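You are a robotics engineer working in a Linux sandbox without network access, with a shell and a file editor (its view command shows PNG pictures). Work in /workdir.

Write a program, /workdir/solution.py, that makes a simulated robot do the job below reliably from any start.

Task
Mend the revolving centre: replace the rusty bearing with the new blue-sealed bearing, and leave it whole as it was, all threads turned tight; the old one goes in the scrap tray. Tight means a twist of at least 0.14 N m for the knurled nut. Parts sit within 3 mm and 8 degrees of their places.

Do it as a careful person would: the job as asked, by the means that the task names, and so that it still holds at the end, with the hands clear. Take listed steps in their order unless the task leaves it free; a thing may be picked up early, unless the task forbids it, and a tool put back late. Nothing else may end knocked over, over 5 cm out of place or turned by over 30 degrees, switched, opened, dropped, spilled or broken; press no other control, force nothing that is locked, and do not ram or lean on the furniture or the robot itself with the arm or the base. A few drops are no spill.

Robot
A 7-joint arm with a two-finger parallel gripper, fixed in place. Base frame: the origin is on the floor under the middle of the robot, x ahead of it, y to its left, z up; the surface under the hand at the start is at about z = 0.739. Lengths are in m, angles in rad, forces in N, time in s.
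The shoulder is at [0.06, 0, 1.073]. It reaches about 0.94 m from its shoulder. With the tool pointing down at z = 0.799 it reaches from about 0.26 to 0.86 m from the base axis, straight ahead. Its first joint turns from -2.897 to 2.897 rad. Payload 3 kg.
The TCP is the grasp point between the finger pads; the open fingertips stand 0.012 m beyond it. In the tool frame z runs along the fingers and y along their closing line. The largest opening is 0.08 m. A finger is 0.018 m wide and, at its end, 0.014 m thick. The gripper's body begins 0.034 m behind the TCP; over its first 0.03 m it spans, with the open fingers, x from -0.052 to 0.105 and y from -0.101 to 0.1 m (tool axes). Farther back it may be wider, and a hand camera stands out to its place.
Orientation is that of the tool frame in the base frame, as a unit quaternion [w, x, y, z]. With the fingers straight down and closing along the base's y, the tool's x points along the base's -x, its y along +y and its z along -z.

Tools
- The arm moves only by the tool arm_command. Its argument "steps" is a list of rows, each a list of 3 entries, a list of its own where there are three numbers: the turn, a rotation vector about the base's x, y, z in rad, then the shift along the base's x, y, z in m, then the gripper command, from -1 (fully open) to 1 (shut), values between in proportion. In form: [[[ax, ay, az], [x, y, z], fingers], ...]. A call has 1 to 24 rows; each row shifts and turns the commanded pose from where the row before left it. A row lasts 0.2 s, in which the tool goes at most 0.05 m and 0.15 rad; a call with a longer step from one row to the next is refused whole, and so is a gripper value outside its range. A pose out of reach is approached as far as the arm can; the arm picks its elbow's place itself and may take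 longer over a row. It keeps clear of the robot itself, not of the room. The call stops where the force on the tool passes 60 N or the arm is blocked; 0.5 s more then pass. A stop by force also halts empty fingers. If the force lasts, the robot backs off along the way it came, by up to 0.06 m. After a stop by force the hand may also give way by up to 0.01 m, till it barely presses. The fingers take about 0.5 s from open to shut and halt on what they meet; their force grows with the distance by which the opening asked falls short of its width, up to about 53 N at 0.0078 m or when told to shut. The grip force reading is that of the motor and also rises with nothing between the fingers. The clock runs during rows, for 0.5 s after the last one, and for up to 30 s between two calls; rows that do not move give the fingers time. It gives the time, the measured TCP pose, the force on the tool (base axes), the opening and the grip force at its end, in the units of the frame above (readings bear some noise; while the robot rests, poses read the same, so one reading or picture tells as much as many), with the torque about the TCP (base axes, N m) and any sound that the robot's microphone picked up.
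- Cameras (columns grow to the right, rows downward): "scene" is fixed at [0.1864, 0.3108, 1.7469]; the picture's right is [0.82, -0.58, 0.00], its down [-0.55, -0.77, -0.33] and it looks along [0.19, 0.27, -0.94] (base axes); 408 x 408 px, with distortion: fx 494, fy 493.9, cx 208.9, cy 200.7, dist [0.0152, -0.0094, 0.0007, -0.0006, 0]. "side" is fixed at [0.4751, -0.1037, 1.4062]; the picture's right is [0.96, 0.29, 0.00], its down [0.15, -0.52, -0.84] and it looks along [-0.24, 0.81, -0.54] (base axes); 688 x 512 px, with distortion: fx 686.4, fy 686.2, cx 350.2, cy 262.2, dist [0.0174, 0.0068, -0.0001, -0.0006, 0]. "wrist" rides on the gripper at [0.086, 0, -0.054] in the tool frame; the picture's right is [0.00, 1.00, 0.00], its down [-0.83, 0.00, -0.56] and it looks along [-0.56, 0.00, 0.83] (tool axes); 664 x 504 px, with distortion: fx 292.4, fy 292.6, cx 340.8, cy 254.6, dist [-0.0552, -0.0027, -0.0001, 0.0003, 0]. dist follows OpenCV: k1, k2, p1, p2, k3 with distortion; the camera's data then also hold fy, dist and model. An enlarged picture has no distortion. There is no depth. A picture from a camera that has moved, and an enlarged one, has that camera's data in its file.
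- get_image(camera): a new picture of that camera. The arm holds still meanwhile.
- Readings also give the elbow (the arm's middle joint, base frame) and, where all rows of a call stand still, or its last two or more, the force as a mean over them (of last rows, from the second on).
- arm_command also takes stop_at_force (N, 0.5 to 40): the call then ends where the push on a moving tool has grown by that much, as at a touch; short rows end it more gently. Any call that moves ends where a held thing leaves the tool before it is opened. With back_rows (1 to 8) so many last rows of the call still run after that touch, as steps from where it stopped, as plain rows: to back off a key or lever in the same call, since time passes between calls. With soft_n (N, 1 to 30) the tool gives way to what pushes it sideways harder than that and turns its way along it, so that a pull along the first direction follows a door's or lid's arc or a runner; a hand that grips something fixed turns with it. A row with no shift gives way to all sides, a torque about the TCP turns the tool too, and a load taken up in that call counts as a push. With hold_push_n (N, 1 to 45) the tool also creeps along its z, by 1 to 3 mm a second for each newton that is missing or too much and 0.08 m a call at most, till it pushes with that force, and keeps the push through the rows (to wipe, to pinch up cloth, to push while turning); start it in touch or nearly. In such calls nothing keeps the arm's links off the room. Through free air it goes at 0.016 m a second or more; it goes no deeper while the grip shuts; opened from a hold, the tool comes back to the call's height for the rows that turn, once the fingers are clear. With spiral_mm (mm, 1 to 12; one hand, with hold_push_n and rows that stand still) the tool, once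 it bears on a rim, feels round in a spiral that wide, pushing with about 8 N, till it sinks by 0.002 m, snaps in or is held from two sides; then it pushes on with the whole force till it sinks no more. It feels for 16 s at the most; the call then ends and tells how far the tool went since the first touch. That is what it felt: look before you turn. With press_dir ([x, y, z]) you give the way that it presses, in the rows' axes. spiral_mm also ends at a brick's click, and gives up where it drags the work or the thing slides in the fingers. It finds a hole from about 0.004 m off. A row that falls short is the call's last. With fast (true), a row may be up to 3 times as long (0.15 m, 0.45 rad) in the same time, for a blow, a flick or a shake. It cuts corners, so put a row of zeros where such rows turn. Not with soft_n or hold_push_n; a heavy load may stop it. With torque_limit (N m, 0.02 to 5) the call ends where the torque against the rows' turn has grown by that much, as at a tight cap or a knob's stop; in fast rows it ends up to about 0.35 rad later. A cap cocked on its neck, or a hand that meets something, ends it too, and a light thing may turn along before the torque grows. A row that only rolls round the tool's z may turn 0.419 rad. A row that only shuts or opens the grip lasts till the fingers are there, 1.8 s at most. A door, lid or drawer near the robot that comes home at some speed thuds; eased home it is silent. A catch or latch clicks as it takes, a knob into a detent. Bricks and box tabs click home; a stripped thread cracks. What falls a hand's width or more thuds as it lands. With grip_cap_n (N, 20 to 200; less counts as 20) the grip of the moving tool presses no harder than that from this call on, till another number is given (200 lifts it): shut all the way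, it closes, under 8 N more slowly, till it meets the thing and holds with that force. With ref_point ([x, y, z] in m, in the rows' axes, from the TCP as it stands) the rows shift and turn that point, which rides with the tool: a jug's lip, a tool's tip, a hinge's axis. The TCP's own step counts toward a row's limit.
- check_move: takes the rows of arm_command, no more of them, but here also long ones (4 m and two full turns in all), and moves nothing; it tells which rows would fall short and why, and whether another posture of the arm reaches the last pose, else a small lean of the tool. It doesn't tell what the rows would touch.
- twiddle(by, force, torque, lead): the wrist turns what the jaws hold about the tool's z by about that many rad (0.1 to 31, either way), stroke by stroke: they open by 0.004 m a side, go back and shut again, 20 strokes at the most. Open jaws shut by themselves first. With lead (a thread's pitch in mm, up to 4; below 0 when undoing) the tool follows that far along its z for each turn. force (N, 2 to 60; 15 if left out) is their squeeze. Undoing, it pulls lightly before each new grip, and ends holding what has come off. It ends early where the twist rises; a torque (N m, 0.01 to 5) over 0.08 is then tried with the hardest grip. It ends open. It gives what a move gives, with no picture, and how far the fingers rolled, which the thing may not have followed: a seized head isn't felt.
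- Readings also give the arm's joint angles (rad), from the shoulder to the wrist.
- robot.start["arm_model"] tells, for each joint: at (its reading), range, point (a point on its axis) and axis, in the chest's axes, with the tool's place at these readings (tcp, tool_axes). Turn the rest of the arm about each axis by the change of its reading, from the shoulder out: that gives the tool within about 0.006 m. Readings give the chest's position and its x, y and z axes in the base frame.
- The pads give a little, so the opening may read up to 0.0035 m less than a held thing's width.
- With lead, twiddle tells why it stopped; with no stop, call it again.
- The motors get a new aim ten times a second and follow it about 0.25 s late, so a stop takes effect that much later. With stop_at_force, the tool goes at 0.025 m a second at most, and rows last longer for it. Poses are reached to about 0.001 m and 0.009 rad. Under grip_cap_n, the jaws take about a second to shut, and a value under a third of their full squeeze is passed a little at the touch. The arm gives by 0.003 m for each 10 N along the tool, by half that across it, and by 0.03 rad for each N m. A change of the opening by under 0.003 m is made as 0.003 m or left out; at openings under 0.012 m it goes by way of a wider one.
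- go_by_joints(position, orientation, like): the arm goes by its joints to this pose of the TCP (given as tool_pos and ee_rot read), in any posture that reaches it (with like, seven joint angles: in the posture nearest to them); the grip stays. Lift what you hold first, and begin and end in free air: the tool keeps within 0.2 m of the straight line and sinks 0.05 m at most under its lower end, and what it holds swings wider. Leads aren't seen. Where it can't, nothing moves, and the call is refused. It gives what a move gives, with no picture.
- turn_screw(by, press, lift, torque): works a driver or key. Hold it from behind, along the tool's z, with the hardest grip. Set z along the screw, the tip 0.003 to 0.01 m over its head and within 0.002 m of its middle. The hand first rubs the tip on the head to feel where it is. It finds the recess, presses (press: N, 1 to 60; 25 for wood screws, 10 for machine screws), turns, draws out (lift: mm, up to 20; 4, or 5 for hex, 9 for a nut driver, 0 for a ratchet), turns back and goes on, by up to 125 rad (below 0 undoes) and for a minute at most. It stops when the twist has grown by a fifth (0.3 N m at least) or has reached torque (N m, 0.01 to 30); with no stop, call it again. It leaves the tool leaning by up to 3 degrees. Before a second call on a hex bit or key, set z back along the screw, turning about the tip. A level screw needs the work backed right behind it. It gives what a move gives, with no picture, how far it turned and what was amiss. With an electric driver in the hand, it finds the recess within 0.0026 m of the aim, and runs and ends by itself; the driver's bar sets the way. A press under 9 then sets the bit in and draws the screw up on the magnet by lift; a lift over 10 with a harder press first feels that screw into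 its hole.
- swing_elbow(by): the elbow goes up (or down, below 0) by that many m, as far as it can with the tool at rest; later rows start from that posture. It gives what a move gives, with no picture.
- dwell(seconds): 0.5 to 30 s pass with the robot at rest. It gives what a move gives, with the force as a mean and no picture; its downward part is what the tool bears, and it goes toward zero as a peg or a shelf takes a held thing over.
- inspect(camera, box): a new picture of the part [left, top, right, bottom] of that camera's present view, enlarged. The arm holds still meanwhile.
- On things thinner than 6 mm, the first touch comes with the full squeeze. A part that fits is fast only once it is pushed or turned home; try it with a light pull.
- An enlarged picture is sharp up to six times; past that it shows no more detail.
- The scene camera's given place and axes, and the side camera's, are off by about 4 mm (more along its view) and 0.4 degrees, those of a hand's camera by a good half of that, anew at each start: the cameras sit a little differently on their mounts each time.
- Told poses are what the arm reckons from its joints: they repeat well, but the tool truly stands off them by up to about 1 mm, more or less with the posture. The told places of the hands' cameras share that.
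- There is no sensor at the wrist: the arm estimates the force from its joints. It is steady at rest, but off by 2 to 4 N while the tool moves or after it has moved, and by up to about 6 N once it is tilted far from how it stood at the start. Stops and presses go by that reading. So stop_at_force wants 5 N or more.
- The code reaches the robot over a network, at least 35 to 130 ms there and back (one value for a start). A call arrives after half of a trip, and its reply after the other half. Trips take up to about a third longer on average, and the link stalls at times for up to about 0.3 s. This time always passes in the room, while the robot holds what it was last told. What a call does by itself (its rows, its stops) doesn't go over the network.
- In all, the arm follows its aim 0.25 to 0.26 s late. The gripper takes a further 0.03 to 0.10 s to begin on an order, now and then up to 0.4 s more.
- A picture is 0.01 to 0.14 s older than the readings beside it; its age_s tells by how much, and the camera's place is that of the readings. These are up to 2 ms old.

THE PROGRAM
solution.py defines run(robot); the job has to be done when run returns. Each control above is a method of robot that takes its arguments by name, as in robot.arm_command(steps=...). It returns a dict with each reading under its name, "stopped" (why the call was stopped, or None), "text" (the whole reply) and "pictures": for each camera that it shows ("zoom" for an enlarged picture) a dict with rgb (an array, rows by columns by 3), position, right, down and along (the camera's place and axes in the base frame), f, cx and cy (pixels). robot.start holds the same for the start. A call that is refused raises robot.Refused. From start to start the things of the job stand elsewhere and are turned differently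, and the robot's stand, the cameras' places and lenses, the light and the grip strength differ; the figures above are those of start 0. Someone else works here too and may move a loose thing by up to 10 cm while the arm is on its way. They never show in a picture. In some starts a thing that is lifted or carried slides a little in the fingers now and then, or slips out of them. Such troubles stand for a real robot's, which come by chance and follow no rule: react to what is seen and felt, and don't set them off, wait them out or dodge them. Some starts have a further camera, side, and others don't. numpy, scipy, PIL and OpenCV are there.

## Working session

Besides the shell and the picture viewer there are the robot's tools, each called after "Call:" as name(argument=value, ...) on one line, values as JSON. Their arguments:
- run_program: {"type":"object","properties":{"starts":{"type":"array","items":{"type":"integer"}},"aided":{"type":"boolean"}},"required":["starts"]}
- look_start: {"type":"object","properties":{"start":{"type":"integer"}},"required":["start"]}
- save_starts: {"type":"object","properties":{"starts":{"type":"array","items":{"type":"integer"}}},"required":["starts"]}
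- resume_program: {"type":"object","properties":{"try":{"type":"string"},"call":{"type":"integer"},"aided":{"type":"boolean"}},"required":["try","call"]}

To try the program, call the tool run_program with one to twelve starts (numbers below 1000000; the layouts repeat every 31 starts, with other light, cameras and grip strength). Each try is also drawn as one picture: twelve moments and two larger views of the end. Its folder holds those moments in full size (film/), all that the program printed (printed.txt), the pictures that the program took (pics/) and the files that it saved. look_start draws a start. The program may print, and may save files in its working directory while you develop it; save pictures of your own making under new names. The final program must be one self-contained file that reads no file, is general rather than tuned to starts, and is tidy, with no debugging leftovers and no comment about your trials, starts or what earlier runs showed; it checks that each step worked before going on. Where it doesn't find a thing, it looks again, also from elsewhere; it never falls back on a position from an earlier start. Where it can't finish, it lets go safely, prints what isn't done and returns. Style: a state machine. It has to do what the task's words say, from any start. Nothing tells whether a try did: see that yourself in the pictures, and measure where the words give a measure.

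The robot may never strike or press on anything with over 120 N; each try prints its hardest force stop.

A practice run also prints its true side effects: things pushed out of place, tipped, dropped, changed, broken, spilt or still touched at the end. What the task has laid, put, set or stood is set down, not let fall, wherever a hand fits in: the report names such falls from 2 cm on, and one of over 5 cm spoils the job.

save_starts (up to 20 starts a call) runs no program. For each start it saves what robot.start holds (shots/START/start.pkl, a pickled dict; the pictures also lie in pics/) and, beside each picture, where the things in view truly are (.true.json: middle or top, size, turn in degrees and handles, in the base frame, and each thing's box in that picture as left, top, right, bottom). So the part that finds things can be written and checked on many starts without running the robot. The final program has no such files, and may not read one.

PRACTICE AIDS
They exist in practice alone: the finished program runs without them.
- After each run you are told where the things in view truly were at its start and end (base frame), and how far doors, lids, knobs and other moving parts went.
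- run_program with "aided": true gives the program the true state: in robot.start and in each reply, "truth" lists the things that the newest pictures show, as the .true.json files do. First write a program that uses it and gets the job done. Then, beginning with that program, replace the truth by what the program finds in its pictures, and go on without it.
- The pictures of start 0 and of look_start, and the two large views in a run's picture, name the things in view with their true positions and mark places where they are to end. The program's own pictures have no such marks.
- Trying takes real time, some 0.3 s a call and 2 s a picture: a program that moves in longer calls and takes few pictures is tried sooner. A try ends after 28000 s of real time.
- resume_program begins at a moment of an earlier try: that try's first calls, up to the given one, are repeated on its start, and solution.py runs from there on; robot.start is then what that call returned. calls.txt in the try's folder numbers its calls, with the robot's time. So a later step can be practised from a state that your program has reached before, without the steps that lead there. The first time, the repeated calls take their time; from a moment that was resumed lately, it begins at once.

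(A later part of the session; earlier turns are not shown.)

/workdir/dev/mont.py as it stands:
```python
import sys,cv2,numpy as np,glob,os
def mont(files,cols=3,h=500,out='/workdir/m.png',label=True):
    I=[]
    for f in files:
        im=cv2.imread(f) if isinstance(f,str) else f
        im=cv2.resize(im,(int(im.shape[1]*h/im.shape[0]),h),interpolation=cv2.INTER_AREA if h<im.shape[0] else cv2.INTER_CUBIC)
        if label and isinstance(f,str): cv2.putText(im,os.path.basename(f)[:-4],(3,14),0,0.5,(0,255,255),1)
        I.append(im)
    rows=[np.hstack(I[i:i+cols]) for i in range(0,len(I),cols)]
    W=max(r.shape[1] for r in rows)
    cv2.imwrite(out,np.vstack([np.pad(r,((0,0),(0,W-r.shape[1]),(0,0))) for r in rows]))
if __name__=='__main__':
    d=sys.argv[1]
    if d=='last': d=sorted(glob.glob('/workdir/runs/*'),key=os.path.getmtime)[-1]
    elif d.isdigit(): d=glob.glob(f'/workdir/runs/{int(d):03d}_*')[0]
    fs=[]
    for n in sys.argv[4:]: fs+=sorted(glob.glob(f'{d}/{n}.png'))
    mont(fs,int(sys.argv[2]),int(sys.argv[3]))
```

View /workdir/runs/057_start577215/film.png

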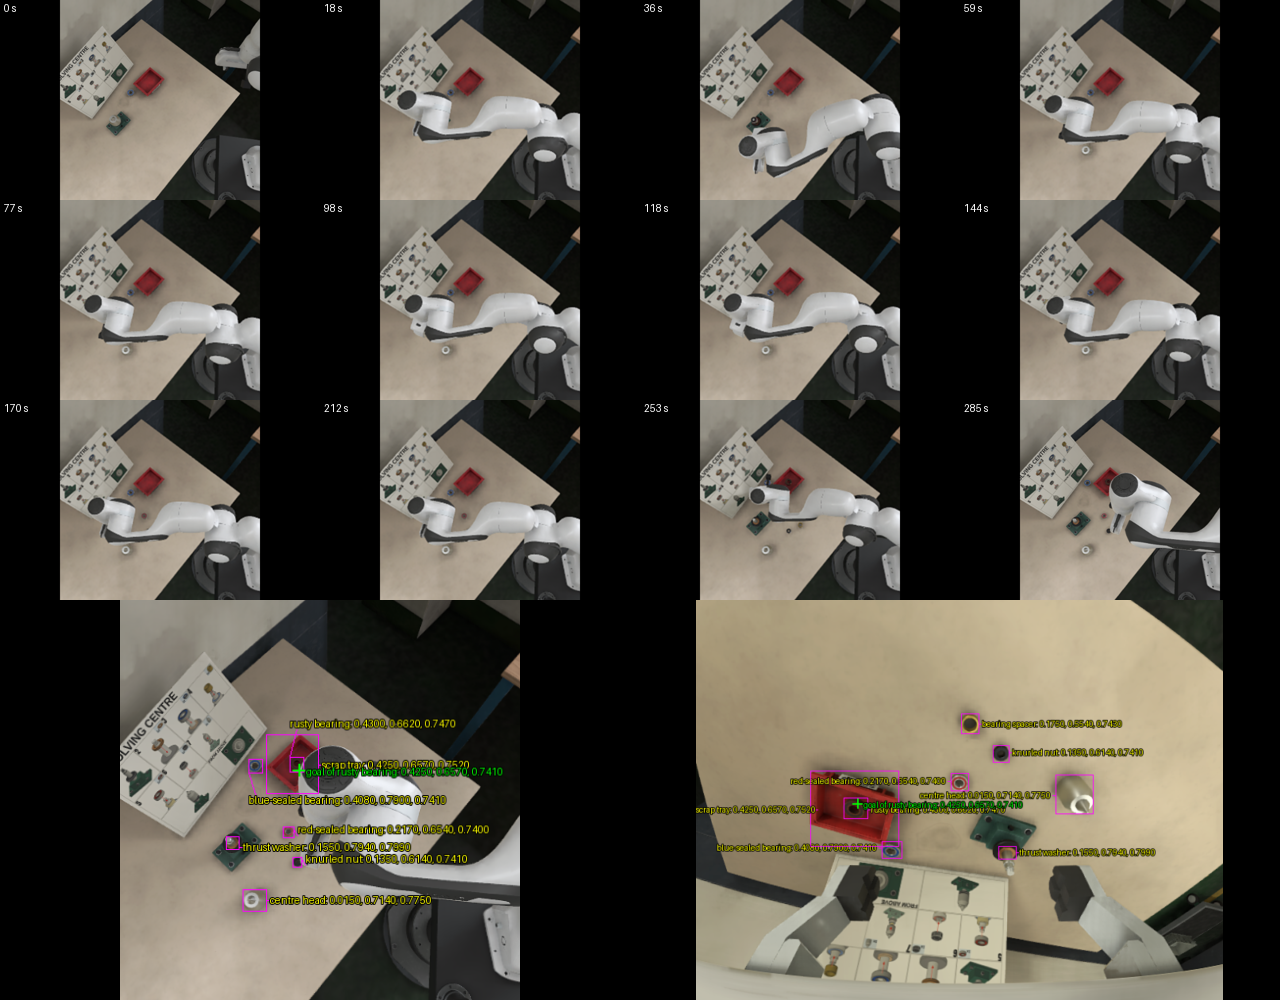

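```bash
cd /workdir && cat src/10_shapes.py; ls -t dev | head -40; cat dev/lib.py; cat dev/build.sh
```

```text
# ------------------------------------------------------------------------------------------ shapes

class Turned:
    """A body of revolution about z, with its origin in the middle of its foot.

    outline: (radius, z) of the outside from foot to top. circles: (radius, z) of the edges that show.
    """

    def __init__(self, outline, circles=(), bore=0.0):
        self.outline = np.array(outline, float) * MM
        self.circles = np.array(circles, float) * MM
        self.bore = bore * MM
        self.shaft_end = -np.inf
        self.radius, self.height = self.outline.max(0)
        self.middle = self.height / 2 * UP
        self.size = np.hypot(self.radius, self.height / 2)

    def on_shaft(self, end):
        """The same body with a shaft in its bore up to this z, which hides some of it."""
        shape = copy(self)
        shape.shaft_end = end
        return shape

    def hulls(self):
        return [np.vstack([r * circle(20) + z * UP for r, z in self.outline])]

    def radius_at(self, z):
        return np.interp(z, self.outline[:, 1], self.outline[:, 0], 0, 0)

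    def holds(self, points, skin=0.08 * MM):
        r, z = length(points[..., :2]), points[..., 2]
        outer = np.minimum(self.radius_at(z - skin), self.radius_at(z + skin))
        shaft = (r < self.bore - MM) & (z < self.shaft_end)
        return (r < outer - skin) & (r > self.bore + skin) | shaft

    def distance(self, points):
        """Distance from the outside; the bore counts as filled."""
        r, z = length(points[:, :2]), points[:, 2]
        profile = np.vstack([(0, 0), self.outline, (0, self.height)])
        side = np.diff(profile, axis=0)
        offset = np.c_[r, z][:, None] - profile[:-1]
        share = np.clip(np.sum(offset * side, -1) / np.sum(side * side, -1), 0, 1)
        return length(offset - share[..., None] * side).min(1) * np.where(r < self.radius_at(z), -1, 1)

    def contour(self, eye):
        """Points and directions of the edges that can be seen from the eye."""
        points, directions = [], []
        for r, z in self.circles:
            out = circle(int(2.5 * r / MM) + 16)
            points.append(r * out + z * UP)
            directions.append(np.cross(UP, out))
        for (r0, z0), (r1, z1) in zip(self.outline, self.outline[1:]):
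            if z1 - z0 < 3 * MM:
                continue
            cosine = (r0 + (r1 - r0) / (z1 - z0) * (eye[2] - z0)) / (length(eye[:2]) + 1e-9)
            for side in (-1, 1) if abs(cosine) < 1 else ():
                out = heading(np.arctan2(eye[1], eye[0]) + side * np.arccos(cosine))
                line = np.linspace(r0 * out + z0 * UP, r1 * out + z1 * UP, int((z1 - z0) / (2 * MM)) + 2)
                points.append(line[1:-1])
                directions.append(unit(line[2:] - line[:-2]))
        points, directions = np.vstack(points), np.vstack(directions)
        steps = np.geomspace(0.7 * MM, 70 * MM, 22)[:, None, None]
        seen = ~self.holds(points + steps * unit(eye - points)).any(0)
        return points[seen], directions[seen]


class Boxes:
    """A body made of boxes, each given by its lowest and its highest corner."""

    def __init__(self, *boxes):
        self.boxes = np.array(boxes, float) * MM

    def hulls(self):
        return [np.array(list(product(*box.T))) for box in self.boxes]

    def distance(self, points):
        beyond = np.maximum(self.boxes[:, 0] - points[:, None], points[:, None] - self.boxes[:, 1])
        return (length(np.maximum(beyond, 0)) + np.minimum(beyond.max(-1), 0)).min(1)

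    def surface(self, spacing):
        faces = []
        for low, high in self.boxes:
            lines = [np.linspace(a, b, int((b - a) / spacing) + 2) for a, b in zip(low, high)]
            points = np.array(list(product(*lines)))
            faces.append(points[(np.isclose(points, low) | np.isclose(points, high)).any(1)])
        return np.vstack(faces)


class Wire:
    """Straight edges, each given by its two ends."""

    def __init__(self, edges):
        lines = [np.linspace(a, b, 16) for a, b in edges]
        self.points = np.vstack([line[1:-1] for line in lines])
        self.directions = np.vstack([unit(line[2:] - line[:-2]) for line in lines])

    def contour(self, eye):
        return self.points, self.directions


def ring(radius, bore, height, seal=(), chamfer=0.65):
    """A chamfered ring, alike on both faces; seal: the radii of further circles on them."""
    outline = [(radius - chamfer, 0), (radius, chamfer), (radius, height - chamfer), (radius - chamfer, height)]
    inside = [(bore, chamfer), (bore, height - chamfer)]
    return Turned(outline, outline + inside + list(product(seal, (0, height))), bore + chamfer)


# seat: height of the part's foot over the table when it is fitted. free: the height at which it is
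# clear of that seat. grip: height of the TCP over its foot, and width: its width, in a straight grip.
Part = namedtuple("Part", "name shape seat free grip width")

HEAD = Part("head", Turned([(26.3, 0), (27, 0.7), (27, 40), (19, 57.2), (11, 57.21), (11, 63), (1, 80.7)],
                           [(27, 0.7), (19, 57.2), (11, 57.21)]), 67 * MM, 80 * MM, 70 * MM, 22 * MM)
NUT = Part("knurled nut", ring(12.65, 6.05, 12, [6.75], 0.7), 105 * MM, 111 * MM, 14.5 * MM, 26 * MM)
RED = Part("red-sealed bearing", ring(16, 7.55, 10, (14.2, 9.5)), 95 * MM, 106 * MM, 11 * MM, 32 * MM)
SPACER = Part("spacer", ring(14, 10.1, 16), 79 * MM, 96 * MM, 14.5 * MM, 28 * MM)
RUSTY = Part("rusty bearing", ring(21, 10.1, 12, (18.4, 12.7)), 67 * MM, 96 * MM, 14.5 * MM, 42 * MM)
BLUE = RUSTY._replace(name="blue-sealed bearing")

SPINDLE = Turned([(27, 0), (27, 62), (17, 62.1), (17, 67), (10, 67.1), (10, 94.5), (7.5, 94.6), (6, 113.2)])
FIXTURE = Boxes([(-60, -39, 0), (60, 39, 10)], [(-30, -28, 0), (30, 28, 40)],
                [(-53, -33, 0), (53, 33, 18)], [(-7, -36, 0), (7, 36, 33)])
TRAY_WALLS = Boxes([(-74, -59, 3), (-63, 59, 35)], [(63, -59, 3), (74, 59, 35)],
                   [(-74, -59, 3), (74, -48, 35)], [(-74, 48, 3), (74, 59, 35)])
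TRAY_HULL = np.vstack(Boxes([(-68, -53, 0), (68, 53, 6)], [(-75, -60, 33), (75, 60, 35)]).hulls())
TRAY_FLOOR = 6 * MM

# The leaflet is described in the plane of its sheet, which leans back from the middle of its foot.
LEAFLET = Boxes([(-213, -2, -5), (213, 300, 2)])
LEAFLET_SHEET = Pose(2 * MM * UP, turn([np.radians(62), 0, 0]))
LEAFLET_GREENS = [LEAFLET_SHEET(np.c_[outline, np.zeros(4)] * MM) for outline in (
    [(49, 14), (151, 14), (151, 81), (49, 81)], [(-137, 24), (-85, 13), (-67, 31), (-115, 43)],
    [(-189, 203), (-128, 189), (-108, 211), (-162, 227)])]
LEAFLET_DISC = LEAFLET_SHEET(([100, 47.5, 0] + 23.5 * circle(16)) * MM)

# The hand in the tool frame. A finger's y counts from the face of its pad.
FINGERTIP = 12.2 * MM
FINGER = Boxes([(-9, 0, -6), (9, 14.5, 12.2)], [(-10, 8, -14), (10, 21, -6)], [(-10.5, 12, -34), (10.5, 28, -14)])
PALM = Boxes([(-22, -101, -64), (22, 101, -34)])
HAND_BACK = Boxes([(-30, -101, -100), (30, 101, -64)], [(-52, -20, -90), (-20, 20, -40)],
                  [(20, -8, -92), (70, 8, -56)], [(70, -15, -85), (105, 15, -42)],
                  [(-43, -43, -260), (43, 43, -100)], [(0, -80, -145), (80, 0, -108)])
PAD_EDGES = np.array([[(9, 1, 9.35), (9, 13, 9.35)], [(9, 9.45, 9), (9, 9.45, -5)], [(9, 14.3, 9), (9, 14.3, -5)],
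                      [(8, 8.25, -5.7), (-8, 8.25, -5.7)], [(-9, 0.5, -5.55), (-9, 8, -5.55)]]) * MM
FINGER_POINTS = FINGER.surface(5 * MM)
BODY_POINTS = np.vstack([PALM.surface(8 * MM), HAND_BACK.surface(11 * MM)])


def both_fingers(points, opening):
    """Points of one finger, placed on the two fingers at this opening."""
    points = np.asarray(points) + [0, opening / 2, 0]
    return np.concatenate([points, points * [1, -1, 1]])

mc2.py
mc.py
layouts.pkl
askew.py
far.py
lib.py
home.py
twist.py
audit.py
curve.py
build.sh
seq.sh
af.sh
mkdrop.sh
drop.py
sub.py
lg.sh
dbg.py
pad19.pkl
cal19.pkl
e15.py
e14.py
e13.py
e12.py
tools.py
e11.py
e10.py
base.py
e9.py
e8.py
e7.py
e6.py
e5.py
e4.py
e3.py
e2.py
mont.py
e1.py
import glob,pickle,os,json,sys,time
sys.path.insert(0,'/workdir/dev')
from mont import mont
for _f in sorted(glob.glob('/workdir/src/*.py')): exec(compile(open(_f).read(),_f,'exec'))
np.set_printoptions(precision=2, suppress=True, linewidth=170)
def old(run,st,name):
    d=pickle.load(open(f'/workdir/runs/{run:03d}_start{st}/{name}.pkl','rb')); q=d['q']
    v=View(d['pic']); v.tool=Pose(d['p'],Rotation.from_quat([q[1],q[2],q[3],q[0]]).as_matrix()); v.opening=d['o']
    if np.linalg.norm(v.camera.p-v.tool.p)<0.15: v.tool=v.camera@MOUNT.inverse()
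    return v
def draw(view,shape=None,pose=None,k=1,edges=False,gain=1):
    im=np.clip(view.rgb[:,:,::-1]*gain,0,255).astype(np.uint8).copy()
    im[view.hidden>0]=im[view.hidden>0]*0.7+np.array([60,0,0])
    if k!=1: im=cv2.resize(im,None,fx=k,fy=k,interpolation=cv2.INTER_CUBIC)
    if edges:
        e=np.round((view.edges.data[:-1,:2]+.5)*k-.5).astype(int); im[e[:,1],e[:,0]]=(0,255,255)
    if shape is not None:
        _,px,n=view.trace(shape,pose); d,i=view.edges.query(view.edge_key(px,n)); gap=np.abs(np.sum((view.edges.data[i,:2]-px)*n,1))
        for p,dd,g in zip(px,d,gap): cv2.circle(im,tuple(np.round(((p+.5)*k-.5)*8).astype(int).tolist()),12,(0,255,0) if dd<6 and g<2 else (255,0,255),-1,cv2.LINE_AA,3)
    return im

def _mount():
    P=[];R=[]
    for i in range(20):
        s=pickle.load(open(f'/workdir/shots/{i}/start.pkl','rb')); q=s['ee_rot']; m=Pose(s['tool_pos'],Rotation.from_quat([q[1],q[2],q[3],q[0]]).as_matrix()).inverse()@View(s['pictures']['wrist']).camera
        P.append(m.p);R.append(m.R)
    return Pose(np.mean(P,0),Rotation.from_matrix(R).mean().as_matrix()),np.std(P,0)
MOUNT,_sd=_mount()
def gaps(v,sh,p):
    _,px,n=v.trace(sh,p); d,i=v.edges.query(v.edge_key(px,n)); g=np.sum((v.edges.data[i,:2]-px)*n,1); return g,d
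def padcal(v):
    f=match(finger_pads(v.opening),[v],[v.tool],grid(.009,.009,.009),np.r_[[.01]*3,0,0,0]); return -v.tool.local(f.pose.p),f.score
def cal(v,d): v.camera=v.camera.shifted(v.tool.R@d); return v
def hidefingers(v):
    b=[corners((-9.5,-.5,-6),(9.5,15,10))*MM, np.vstack([corners((-10,7.5,-6),(10,16,-5)),corners((-11,12,-34),(11,32,-22))])*MM]
    v.hidden=v.silhouette(*[v.tool((x+[0,v.opening/2,0])*[1,s,1]) for x in b for s in (1,-1)]); return v
def profile(v,pose,z0,z1,rmax=30,res=.1):
    e=pose.local(v.camera.p); D=np.hypot(*e[:2])*1e3; u=-unit(e*FLAT); w=np.array([u[1],-u[0],0])
    R,Z=np.meshgrid(np.arange(-rmax,rmax,res),np.arange(z1,z0,-res)); s=R/D
    P=(R*np.sqrt(1-s*s))[...,None]*w-(R*s)[...,None]*u+Z[...,None]*UP
    uv=v.project(pose(P*MM)).astype(np.float32); im=cv2.remap((np.sqrt(v.rgb[:,:,::-1])*16).astype(np.uint8),uv[...,0],uv[...,1],cv2.INTER_CUBIC)
    for z in range(int(np.ceil(z0/5))*5,int(z1),5): y=int(round((z1-z)/res)); im[y:y+1,::4]=(0,0,255); cv2.putText(im,str(z),(0,y),0,.4,(0,0,255))
    for r in range(-rmax,rmax,5): x=int(round((r+rmax)/res)); im[::4,x]=(0,0,255); cv2.putText(im,str(r),(x,10),0,.4,(0,0,255))
    return im
def rect(v,pose,xr,yr,res,step=10):
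    X,Y=np.meshgrid(np.arange(*xr,res),np.arange(yr[1],yr[0],-res)); uv=v.project(pose(np.dstack([X,Y,X*0])*MM)).astype(np.float32)
    im=cv2.remap((np.sqrt(v.rgb[:,:,::-1])*16).astype(np.uint8),uv[...,0],uv[...,1],cv2.INTER_CUBIC)
    for x in range(xr[0],xr[1],step): i=int((x-xr[0])/res); im[::4,i]=(0,0,255); cv2.putText(im,str(x),(i,10),0,.35,(0,0,255))
    for y in range(yr[1],yr[0],-step): i=int((yr[1]-y)/res); im[i,::4]=(0,0,255); cv2.putText(im,str(y),(0,i),0,.35,(0,0,255))
    return im
def undist(d):
    v=View(d); K=np.array([[d['f'],0,d['cx']],[0,d['fy'],d['cy']],[0,0,1]]); v.rgb=cv2.undistort(v.rgb,K,np.array(d['dist'])); return v
PARTS={p.name:p for p in (HEAD,NUT,RED,SPACER,RUSTY,BLUE)}
TN={'head':'centre head','spacer':'bearing spacer'}
def load(run,n=None):
    d=pickle.load(open(f'/workdir/runs/{run}/v{n:03d}.pkl' if n else run,'rb')); p=dict(d['pic']); p['rgb']=cv2.imdecode(p['rgb'],1)[:,:,::-1]
    v=View(p); Q=lambda x: x and Pose(*x); v.camera=Q(d['camera']); v.tool=Q(d['tool']); v.hidden=np.unpackbits(d['hidden'])[:v.hidden.size].reshape(v.hidden.shape)>0
    b=Bench(); b.fixture,b.tray,b.leaflet=Q(d['fixture']),Q(d['tray']),Q(d['leaflet']); b.places={PARTS[k]:Q(x) for k,x in d['places'].items()}
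    v.bench=b; v.T=d['T']; v.d=d; v.part=PARTS.get(d['part'] or None); return v
def logfits(pattern):
    import re
    for r in sorted(glob.glob('/workdir/runs/'+pattern)):
        st=None
        for l in open(r+'/log.txt'):
            if l[0]!=' ': st=l
            m=re.match(r'   fit v(\d+) (\w+) ([\d.]+) mid \[([^\]]*)\] tilt ([\d.]+)',l)
            if m: yield dict(run=os.path.basename(r),n=int(m[1]),fn=m[2],score=float(m[3]),mid=np.array(m[4].split(),float),tilt=float(m[5]),state=st,line=l)
def pic(run,n):
    f=f'/workdir/runs/{run}/pics/{n:03d}_zoom'; d=json.load(open(f+'.json')); d['rgb']=cv2.imread(f+'.png')[:,:,::-1]; return View(d)
#!/bin/sh
# usage: build.sh final | dbg [verbose 0/1] [extra file]
cd /workdir; cat src/*.py > solution.py
if [ "$1" != final ]; then
  printf '\n\nimport builtins as _b\n_LOG=open("log.txt","w")\ndef print(*a):\n    _b.print(*a,file=_LOG,flush=True)\n    if str(a[0]).split(" ")[0] in ("The","Stopping:","EXC") and "slipped" not in str(a[0]) and "twists" not in str(a[0]): _b.print(*a)\n' >> solution.py
  sed "s/= VERBOSE/= ${2:-1}/" dev/dbg.py >> solution.py; [ -n "$3" ] && cat "$3" >> solution.py
fi
python3 -m py_compile solution.py && wc -l solution.py
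```

```bash
cd /workdir; tail -25 runs/057_start577215/calls.txt | cut -c1-260
```

```text
168 247.4 s arm_command
169 248.3 s arm_command
170 249.9 s arm_command
171 250.7 s arm_command
172 251.4 s arm_command
173 253.0 s arm_command
174 254.2 s arm_command
175 255.4 s arm_command
176 256.4 s arm_command
177 261.1 s arm_command
178 261.2 s inspect
179 264.6 s arm_command
180 266.3 s go_by_joints
181 266.4 s inspect
182 266.9 s inspect
183 269.6 s inspect
184 270.7 s inspect
185 271.9 s inspect
186 272.9 s inspect
187 274.1 s inspect
188 274.9 s inspect
189 278.8 s arm_command
190 278.9 s inspect
191 283.0 s arm_command
192 284.7 s go_by_joints
```

```bash
cd /workdir; cat dev/mc.py dev/mc2.py dev/far.py; nproc; cat src/20_vision.py
```

```text
import os
os.environ['OMP_NUM_THREADS']='1'; os.environ['OPENBLAS_NUM_THREADS']='1'
exec(open('/workdir/dev/lib.py').read())
from multiprocessing import Pool
LAY=pickle.load(open('/workdir/dev/layouts.pkl','rb'))
def bench(k):
    d=LAY[k]; Q=lambda x: x and Pose(*x); b=Bench(); b.fixture,b.tray,b.leaflet=Q(d['fixture']),Q(d['tray']),Q(d['leaflet']); b.places={PARTS[n]:Q(x) for n,x in d['places'].items()}; return b
def one(a):
    k,i=a; b=bench(k); r=np.random.default_rng(k*1000+i); p0=b.places[BLUE].p*FLAT+b.table*UP
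    while True:
        p=p0+r.uniform(.04,.1)*heading(np.array(r.uniform(0,7)))
        if b.distance((p+.006*UP)[None],BLUE)[0]>.025 and b.leaflet.local(p)[1]<0 and not b.in_tray(BLUE,Pose(p)): break
    b.places[BLUE]=Pose(p); t=time.time()
    res='grasp' if b.plan_grasp(BLUE) else 'drag' if b.plan_drag(BLUE,WIDE_OPEN) or b.plan_drag(BLUE,.024) else 'NONE'
    return k,res,length((p-SHOULDER)[:2]),length((p-b.fixture.p)[:2]),b.leaflet.local(p)[1],time.time()-t,p
if __name__=='__main__':
    with Pool(2) as P: R=P.map(one,[(k,i) for k in range(31) for i in range(int(sys.argv[1]))],1)
    from collections import Counter
    print(Counter(r[1] for r in R))
    for r in sorted(R,key=lambda r:r[2]):
        if r[1]!='grasp' or r[2]>.83: print(r[0],r[1],'reach %.3f fix %.3f leaf %.3f cpu %.1f'%r[2:6])
__n=__name__; __name__='x'
exec(open('/workdir/dev/mc.py').read())
__name__=__n
def one(a):
    k,i=a; b=bench(k); r=np.random.default_rng(k*1000+i); what=['tray',HEAD,'tray',HEAD,NUT,RED,SPACER][i%7]; t=time.time()
    if what=='tray':
        t0=b.tray; b.tray=None
        pts=Boxes([(-75,-60,3),(75,60,35)]).surface(.01)
        for _ in range(200):
            tr=t0.shifted(r.uniform(.04,.1)*heading(np.array(r.uniform(0,7))))
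            if b.distance(tr(pts)).min()>0.004 and b.leaflet.local(tr.p)[1]<0: break
        b.tray=tr; p=tr.p
        spots=b.tray(np.array(sorted(grid(0.024,0.012,0,0.012),key=length))+TRAY_FLOOR*UP)
        h=b.plan_set_down(RUSTY,Pose(RUSTY.grip*UP,turn([0,np.pi,0])),0.053,spots,0.0)
        res='ok' if h else 'NONE'
        if h and not next(b.viewpoints(RUSTY,Pose(h.p*FLAT+(b.table+.006)*UP)),None): res='NOVIEW'
        return k,'tray',res,length((p-SHOULDER)[:2]),b.leaflet.local(p)[1],time.time()-t
    p0=b.places[what].p*FLAT+b.table*UP
    while True:
        p=p0+r.uniform(.04,.1)*heading(np.array(r.uniform(0,7)))
        if b.distance(p+np.array([[0,0,.006],[0,0,.03]]),what).min()>what.shape.radius+.004 and not b.in_tray(BLUE,Pose(p)): break
    b.places[what]=Pose(p)
    res='ok' if b.plan_grasp(what) else 'drag' if b.plan_drag(what,WIDE_OPEN) or b.plan_drag(what,.024) else 'NONE'
    return k,what.name,res,length((p-SHOULDER)[:2]),b.leaflet.local(p)[1],time.time()-t
with Pool(2) as P: R=P.map(one,[(k,i) for k in range(31) for i in range(int(sys.argv[1]))],1)
from collections import Counter
print(sorted(Counter(r[1:3] for r in R).items()))
for r in sorted(R,key=lambda r:r[3]):
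    if r[2]!='ok' or r[5]>8: print(r[:3],'reach %.3f leaf %.3f cpu %.1f'%r[3:6])

STEPS[:] = STEPS[:5]
_psd = Bench.plan_set_down
def _psd2(s, part, *a):
    if part is RUSTY:
        need = 0.1 + 0.08 * (int(s.fixture.p[0] * 1e5) % 5)
        s.reachable = lambda h: within_reach(h) and h.axis @ heading(azimuth(h.p)) > need
        h = _psd(s, part, *a); del s.reachable
        print('The lean', round(need, 2), h and (round(float(h.tilt), 2), round(float(roll_of(h)), 1)))
        return h or _psd(s, part, *a)
    return _psd(s, part, *a)
Bench.plan_set_down = _psd2
2

# ------------------------------------------------------------------------------------------ vision

Fit = namedtuple("Fit", "pose score")
GOOD_FIT = 0.5      # share of a shape's edges, of whatever direction, that has to show in the picture
SURE_FIT = 0.65
FAINT_FIT = 0.3     # enough where the fit only confirms what was expected
LOOSE = [0.01, 0.01, 0.01, 0.2, 0.2, 0.0]   # slack of a fit that may slide and tilt
NEAR_BY = grid(0.015, 0.015, 0.009)


class View:
    """An enlarged picture (these have no distortion) with its camera."""

    EDGE_TURN = 12.0    # pixels that count as much as half a radian between two edges
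    DIRECTIONS = 12

    def __init__(self, picture):
        self.rgb = np.asarray(picture["rgb"], np.float32)
        self.camera = Pose(picture["position"], np.array([picture[k] for k in ("right", "down", "along")], float).T)
        self.f = picture["f"]
        self.middle = np.array([picture["cx"], picture["cy"]])
        self.hidden = np.zeros(self.rgb.shape[:2], bool)
        self.tool = None
        self.tint = np.ones(3)
        self._edges = None

    def project(self, points):
        local = self.camera.local(points)
        return self.middle + self.f * local[..., :2] / np.maximum(local[..., 2:], 0.01)

    def on_level(self, pixel, z):
        """Where the ray through a pixel reaches the height z."""
        ray = self.camera.R @ np.r_[(pixel - self.middle) / self.f, 1]
        return self.camera.p + ray * (z - self.camera.p[2]) / min(ray[2], -0.05)

    def scale(self, point):
        """Pixels per metre at a point."""
        return self.f / max(self.camera.local(point)[2], 0.01)

    def silhouette(self, hulls, pose, margin=0):
        """Mask of convex solids, widened by so many pixels."""
        mask = np.zeros(self.hidden.shape, np.uint8)
        for points in hulls:
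            outline = cv2.convexHull(np.round(self.project(pose(points)) * 8).astype(np.int32))
            cv2.fillConvexPoly(mask, outline, 1, shift=3)
        return cv2.dilate(mask, np.ones((2 * margin + 1,) * 2, np.uint8)) > 0

    def lookup(self, image, points):
        """The image's values where these points appear; zero outside the picture."""
        u, v = np.moveaxis(np.round(self.project(points)).astype(int), -1, 0)
        inside = (u >= 0) & (v >= 0) & (u < image.shape[1]) & (v < image.shape[0])
        return inside * image[v * inside, u * inside]

    def gradient(self, blur):
        image = cv2.GaussianBlur(np.sqrt(self.rgb + 10), (0, 0), blur)
        gx, gy = (cv2.Sobel(image, cv2.CV_32F, *order) for order in ((1, 0), (0, 1)))
        strongest = np.argmax(gx * gx + gy * gy, 2)[..., None]
        return [100 * np.take_along_axis(g, strongest, 2)[..., 0] for g in (gx, gy)]

    def edge_key(self, pixels, normals):
        x, y = normals.T
        return np.c_[pixels, self.EDGE_TURN * np.c_[x * x - y * y, 2 * x * y]]

    @property
    def edges(self):
        """Search tree over the picture's edge points and their directions."""
        if self._edges is None:
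            gx, gy = self.gradient(1.3)
            floor = max(30.0, 4 * np.percentile(np.hypot(gx, gy), 30))
            found = cv2.Canny(gx.astype(np.int16), gy.astype(np.int16), floor, 1.8 * floor, L2gradient=True)
            v, u = np.nonzero((found > 0) & ~self.hidden)
            keys = self.edge_key(np.c_[u, v], unit(np.c_[gx[v, u], gy[v, u]]))
            self._edges = cKDTree(np.vstack([keys, np.zeros(4)]))
        return self._edges

    def direction(self, keys):
        return np.arctan2(keys[:, 3], keys[:, 2]) / (2 * np.pi) * self.DIRECTIONS

    def nearness(self, width):
        """For each edge direction a map that is 1 on such edges and 0 from width pixels away."""
        u, v = self.edges.data[:, :2].astype(int).T
        maps = []
        for k in range(self.DIRECTIONS):
            like = (self.direction(self.edges.data) - k + 1) % self.DIRECTIONS < 2
            blank = np.ones(self.hidden.shape, np.uint8)
            blank[v[like], u[like]] = 0
            distance = np.minimum(cv2.distanceTransform(blank, cv2.DIST_L2, 3), width)
            maps.append(np.pad(1 - (distance[1:-1, 1:-1] / width) ** 2, 1))
        return np.array(maps)

    def trace(self, shape, pose):
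        """A shape's visible edge points: in space, in the picture, and their normals there."""
        points, directions = shape.contour(pose.local(self.camera.p))
        ahead, points = pose(points + 1e-4 * directions), pose(points)
        pixels, seen = self.project(points), self.lookup(~self.hidden, points)
        normals = unit(self.project(ahead) - pixels)[:, ::-1] * [1, -1]
        return points[seen], pixels[seen], normals[seen]

    def bulk_tint(self):
        """The colour, relative to its green, of most of what is bright in the picture."""
        green = self.rgb[..., 1]
        bright = self.rgb[~self.hidden & (green >= np.percentile(green, 30))] + 1
        return np.median(bright / bright[:, 1:2], 0)

    def coloured(self, colour):
        """Mask of what is red, green or blue, compared with the table."""
        r, g, b = np.moveaxis(np.log(cv2.GaussianBlur(self.rgb, (0, 0), 0.8) / self.tint + 8), 2, 0)
        red, blue = r - g, b - g
        masks = {"red": red > 0.45, "green": (red < -0.17) & (blue < 0.35), "blue": blue - red > 0.75}
        return masks[colour] & ~self.hidden

    def blobs(self, mask, z, smallest, largest):
        """Middles, at the height z, of the mask's patches whose extent lies in the given range."""
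        mask = cv2.morphologyEx(mask.astype(np.uint8), cv2.MORPH_CLOSE, np.ones((3, 3)))
        spots = []
        for outline in cv2.findContours(mask, cv2.RETR_LIST, cv2.CHAIN_APPROX_SIMPLE)[0]:
            pixel, radius = cv2.minEnclosingCircle(outline)
            spot = self.on_level(np.array(pixel), z)
            if cv2.contourArea(outline, oriented=True) < 0 and smallest < 2 * radius / self.scale(spot) < largest:
                spots.append(spot)
        return spots


def refine(shape, view, pose, slack):
    """Draw a shape onto the nearest edges. slack: how far it may go along and about its own axes."""
    start = pose
    for width in np.r_[np.geomspace(1.5, 0.25, 9), [0.25] * 3] * MM:
        points, pixels, normals = view.trace(shape, pose)
        sigma = max(1.5, width * view.scale(pose.p))
        distance, index = view.edges.query(view.edge_key(pixels, normals))
        gap = np.sum((view.edges.data[index, :2] - pixels) * normals, 1) / sigma
        weight = np.exp(-0.5 * gap ** 2) * (distance < 2 * sigma + 2)
        along = np.stack([np.sum((view.project(points + 1e-5 * axis) - pixels) * normals, 1) / 1e-5
                          for axis in pose.R.T], 1)
        slope = np.c_[along, np.cross(pose.local(points), along)] / sigma
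        gone = np.r_[(pose.p - start.p) @ pose.R, turn_vector(start.R.T @ pose.R)]
        stiffness = 1 / np.maximum(slack, 1e-6) ** 2
        step = np.linalg.solve(slope.T * weight @ slope + np.diag(stiffness), slope.T * weight @ gap - stiffness * gone)
        pose = pose @ Pose(step[:3], turn(step[3:]))
    return Fit(pose, eigvalsh(normals.T * weight @ normals, normals.T @ normals + np.eye(2))[0])


def match(shape, view, guesses, shifts, slack):
    """Best fit of a shape's edges among the guessed poses, each tried with all the given shifts."""
    nearness = view.nearness(1.2 * MM * view.scale(guesses[0].p) + 1)
    trials = []
    for guess in guesses:
        points, pixels, normals = view.trace(shape, guess)
        some = slice(None, None, len(points) // 80 + 1)
        k = np.round(view.direction(view.edge_key(pixels, normals)[some])).astype(int) % view.DIRECTIONS
        u, v = np.moveaxis(np.round(view.project(points[some] + shifts[:, None])).astype(int), -1, 0)
        total = nearness[k, v.clip(0, nearness.shape[1] - 1), u.clip(0, nearness.shape[2] - 1)].sum(1)
        for _ in range(4):
            best = np.argmax(total)
            trials.append(Fit(guess.shifted(shifts[best]), total[best] / max(len(k), 30)))
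            total[length(shifts - shifts[best]) < 2.5 * MM] = -1
    trials.sort(key=lambda trial: -trial.score)
    return max((refine(shape, view, trial.pose, slack) for trial in trials[:10]), key=lambda fit: fit.score)


def match_colour(view, mask, hulls, guesses, covers=()):
    """Slide and turn a body on the table till its silhouette, less what covers it, lies on the mask."""
    def moved(guess, x):
        return guess.turned(turn(x[2] * 0.15 * UP), guess(hulls[0].mean(0))).shifted(x * 0.01 * FLAT)

    def overlap(pose):
        shown = view.silhouette(hulls, pose) & ~view.silhouette(covers, pose)
        near = mask & view.silhouette(hulls, pose, int(0.012 * view.scale(pose.p)) + 1)
        whole = max(np.count_nonzero(shown & ~view.hidden | near), 0.4 * np.count_nonzero(shown), 200)
        return np.count_nonzero(shown & mask) / whole

    fits = []
    for guess in sorted(guesses, key=overlap)[-3:]:
        best = minimize(lambda x: -overlap(moved(guess, x)), np.zeros(3), method="Nelder-Mead",
                        options={"initial_simplex": np.eye(4, 3), "xatol": 0.03, "fatol": 0.002})
        fits.append(Fit(moved(guess, best.x), -best.fun))
    return max(fits, key=lambda fit: fit.score, default=Fit(None, 0.0))


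class Eyes:
    """Takes enlarged pictures. The hand camera's place is corrected by where it sees the finger pads."""

    def __init__(self, robot, arm):
        self.robot, self.arm = robot, arm
        self.lenses = {name: robot.start["pictures"][name] for name in ("scene", "wrist")}
        self.mount = arm.pose.inverse() @ View(self.lenses["wrist"]).camera
        self.offset = np.zeros(3)
        self.tints = {}     # the colour of the table as each camera sees it

    def box(self, camera, point, radius):
        """The part of the camera's picture that holds a ball, or None if that is out of sight."""
        lens = View(self.lenses[camera])
        size = np.array(lens.hidden.shape[::-1])
        if point is None:
            return [0, 0, *size.tolist()]
        if camera == "wrist":
            lens.camera = self.arm.pose @ self.mount.shifted(self.offset)
        rim = point + radius * circle(12) @ swing(UP, unit(lens.camera.p - point)).T
        pixels = np.clip(lens.project(rim) - lens.middle, -1.5 * lens.f, 1.5 * lens.f)
        bend = self.lenses[camera].get("dist", [0.0])[0] * (length(pixels) / lens.f) ** 2
        pixels = np.clip(lens.middle + pixels * (1 + bend[:, None]), 0, size).astype(int)
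        return np.r_[pixels.min(0), pixels.max(0)].tolist() if np.ptp(pixels, axis=0).min() >= 16 else None

    def look(self, point=None, radius=None, camera="wrist"):
        """A picture of a ball round the point, else of all that the camera sees."""
        box = self.box(camera, point, radius) or self.box(camera, None, None)
        view = View(self.robot.inspect(camera=camera, box=box)["pictures"]["zoom"])
        if camera == "wrist":
            view.tool = view.camera @ self.mount.inverse()
            view.camera = view.camera.shifted(view.tool.R @ self.offset)
            hand = [*both_fingers(FINGER.hulls(), self.arm.opening), *PALM.hulls()]
            view.hidden = view.silhouette(hand, view.tool, 2)
        if point is None:
            self.tints[camera] = view.bulk_tint()
        view.tint = self.tints.get(camera, view.tint)
        return view

    def calibrate(self):
        self.offset = np.zeros(3)
        view = self.look(self.arm.pose.p, self.arm.opening / 2 + 0.018)
        view.hidden[:] = False
        pads = Wire(both_fingers(PAD_EDGES, self.arm.opening))
        fit = match(pads, view, [view.tool], grid(0.012, 0.012, 0.012), [0.01] * 3 + [0] * 3)
        self.offset = -view.tool.local(fit.pose.p)
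        return fit.score > GOOD_FIT
```

```bash
cd /workdir && python3 dev/mont.py runs/057_start577215 2 520 pics/181_zoom pics/190_zoom; time python3 dev/mc.py 20 | awk 'NR==1 || /NONE|drag/'
```

```text
Counter({'grasp': 590, 'NONE': 16, 'drag': 14})
11 drag reach 0.766 fix 0.080 leaf -0.038 cpu 8.0
11 drag reach 0.768 fix 0.078 leaf -0.039 cpu 7.7
11 drag reach 0.772 fix 0.084 leaf -0.033 cpu 7.5
2 drag reach 0.810 fix 0.090 leaf -0.059 cpu 4.7
8 drag reach 0.811 fix 0.088 leaf -0.053 cpu 4.5
6 drag reach 0.813 fix 0.069 leaf -0.134 cpu 3.7
6 drag reach 0.819 fix 0.077 leaf -0.126 cpu 3.8
17 drag reach 0.821 fix 0.085 leaf -0.113 cpu 3.6
8 drag reach 0.838 fix 0.113 leaf -0.028 cpu 2.6
26 drag reach 0.843 fix 0.241 leaf -0.065 cpu 1.7
17 drag reach 0.849 fix 0.105 leaf -0.089 cpu 1.9
26 drag reach 0.854 fix 0.234 leaf -0.054 cpu 1.3
26 drag reach 0.855 fix 0.274 leaf -0.052 cpu 1.3
26 drag reach 0.857 fix 0.283 leaf -0.050 cpu 1.2
26 NONE reach 0.870 fix 0.287 leaf -0.037 cpu 0.7
17 NONE reach 0.874 fix 0.106 leaf -0.141 cpu 0.7
17 NONE reach 0.878 fix 0.108 leaf -0.135 cpu 0.6
17 NONE reach 0.880 fix 0.115 leaf -0.143 cpu 0.5
17 NONE reach 0.884 fix 0.126 leaf -0.066 cpu 0.5
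17 NONE reach 0.892 fix 0.151 leaf -0.041 cpu 0.4
17 NONE reach 0.894 fix 0.153 leaf -0.039 cpu 0.4
17 NONE reach 0.894 fix 0.119 leaf -0.109 cpu 0.4
17 NONE reach 0.894 fix 0.125 leaf -0.073 cpu 0.4
17 NONE reach 0.898 fix 0.122 leaf -0.099 cpu 0.4
17 NONE reach 0.904 fix 0.129 leaf -0.082 cpu 0.4
17 NONE reach 0.904 fix 0.156 leaf -0.036 cpu 0.4
17 NONE reach 0.917 fix 0.141 leaf -0.080 cpu 0.4
17 NONE reach 0.926 fix 0.167 leaf -0.027 cpu 0.4
17 NONE reach 0.931 fix 0.162 leaf -0.039 cpu 0.4
17 NONE reach 0.934 fix 0.166 leaf -0.033 cpu 0.4Traceback (most recent call last):
  File "/workdir/dev/mont.py", line 18, in <module>
    mont(fs,int(sys.argv[2]),int(sys.argv[3]))
    ~~~~^^^^^^^^^^^^^^^^^^^^^^^^^^^^^^^^^^^^^^
  File "/workdir/dev/mont.py", line 10, in mont
    W=max(r.shape[1] for r in rows)
ValueError: max() iterable argument is empty

real	1m15.356s
user	2m28.077s
sys	0m0.225s
```

View /workdir/m.png

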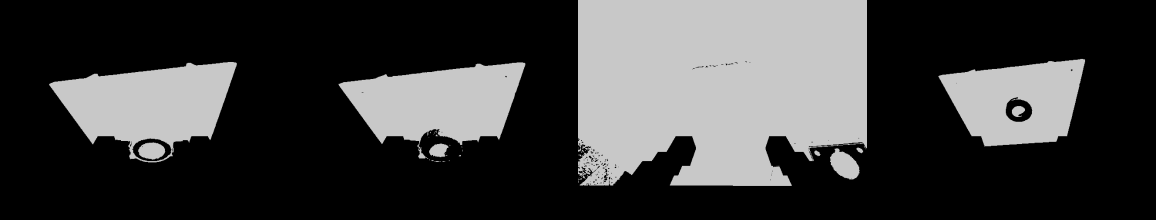

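```bash
cd /workdir && ls runs/057_start577215/pics | grep zoom.png | tail -12
```

```text
194_zoom.png
198_zoom.png
210_zoom.png
213_zoom.png
215_zoom.png
216_zoom.png
217_zoom.png
218_zoom.png
219_zoom.png
220_zoom.png
221_zoom.png
223_zoom.png
```

```bash
cd /workdir && python3 dev/mont.py runs/057_start577215 2 520 pics/213_zoom pics/223_zoom
```

```text
(no output)
```

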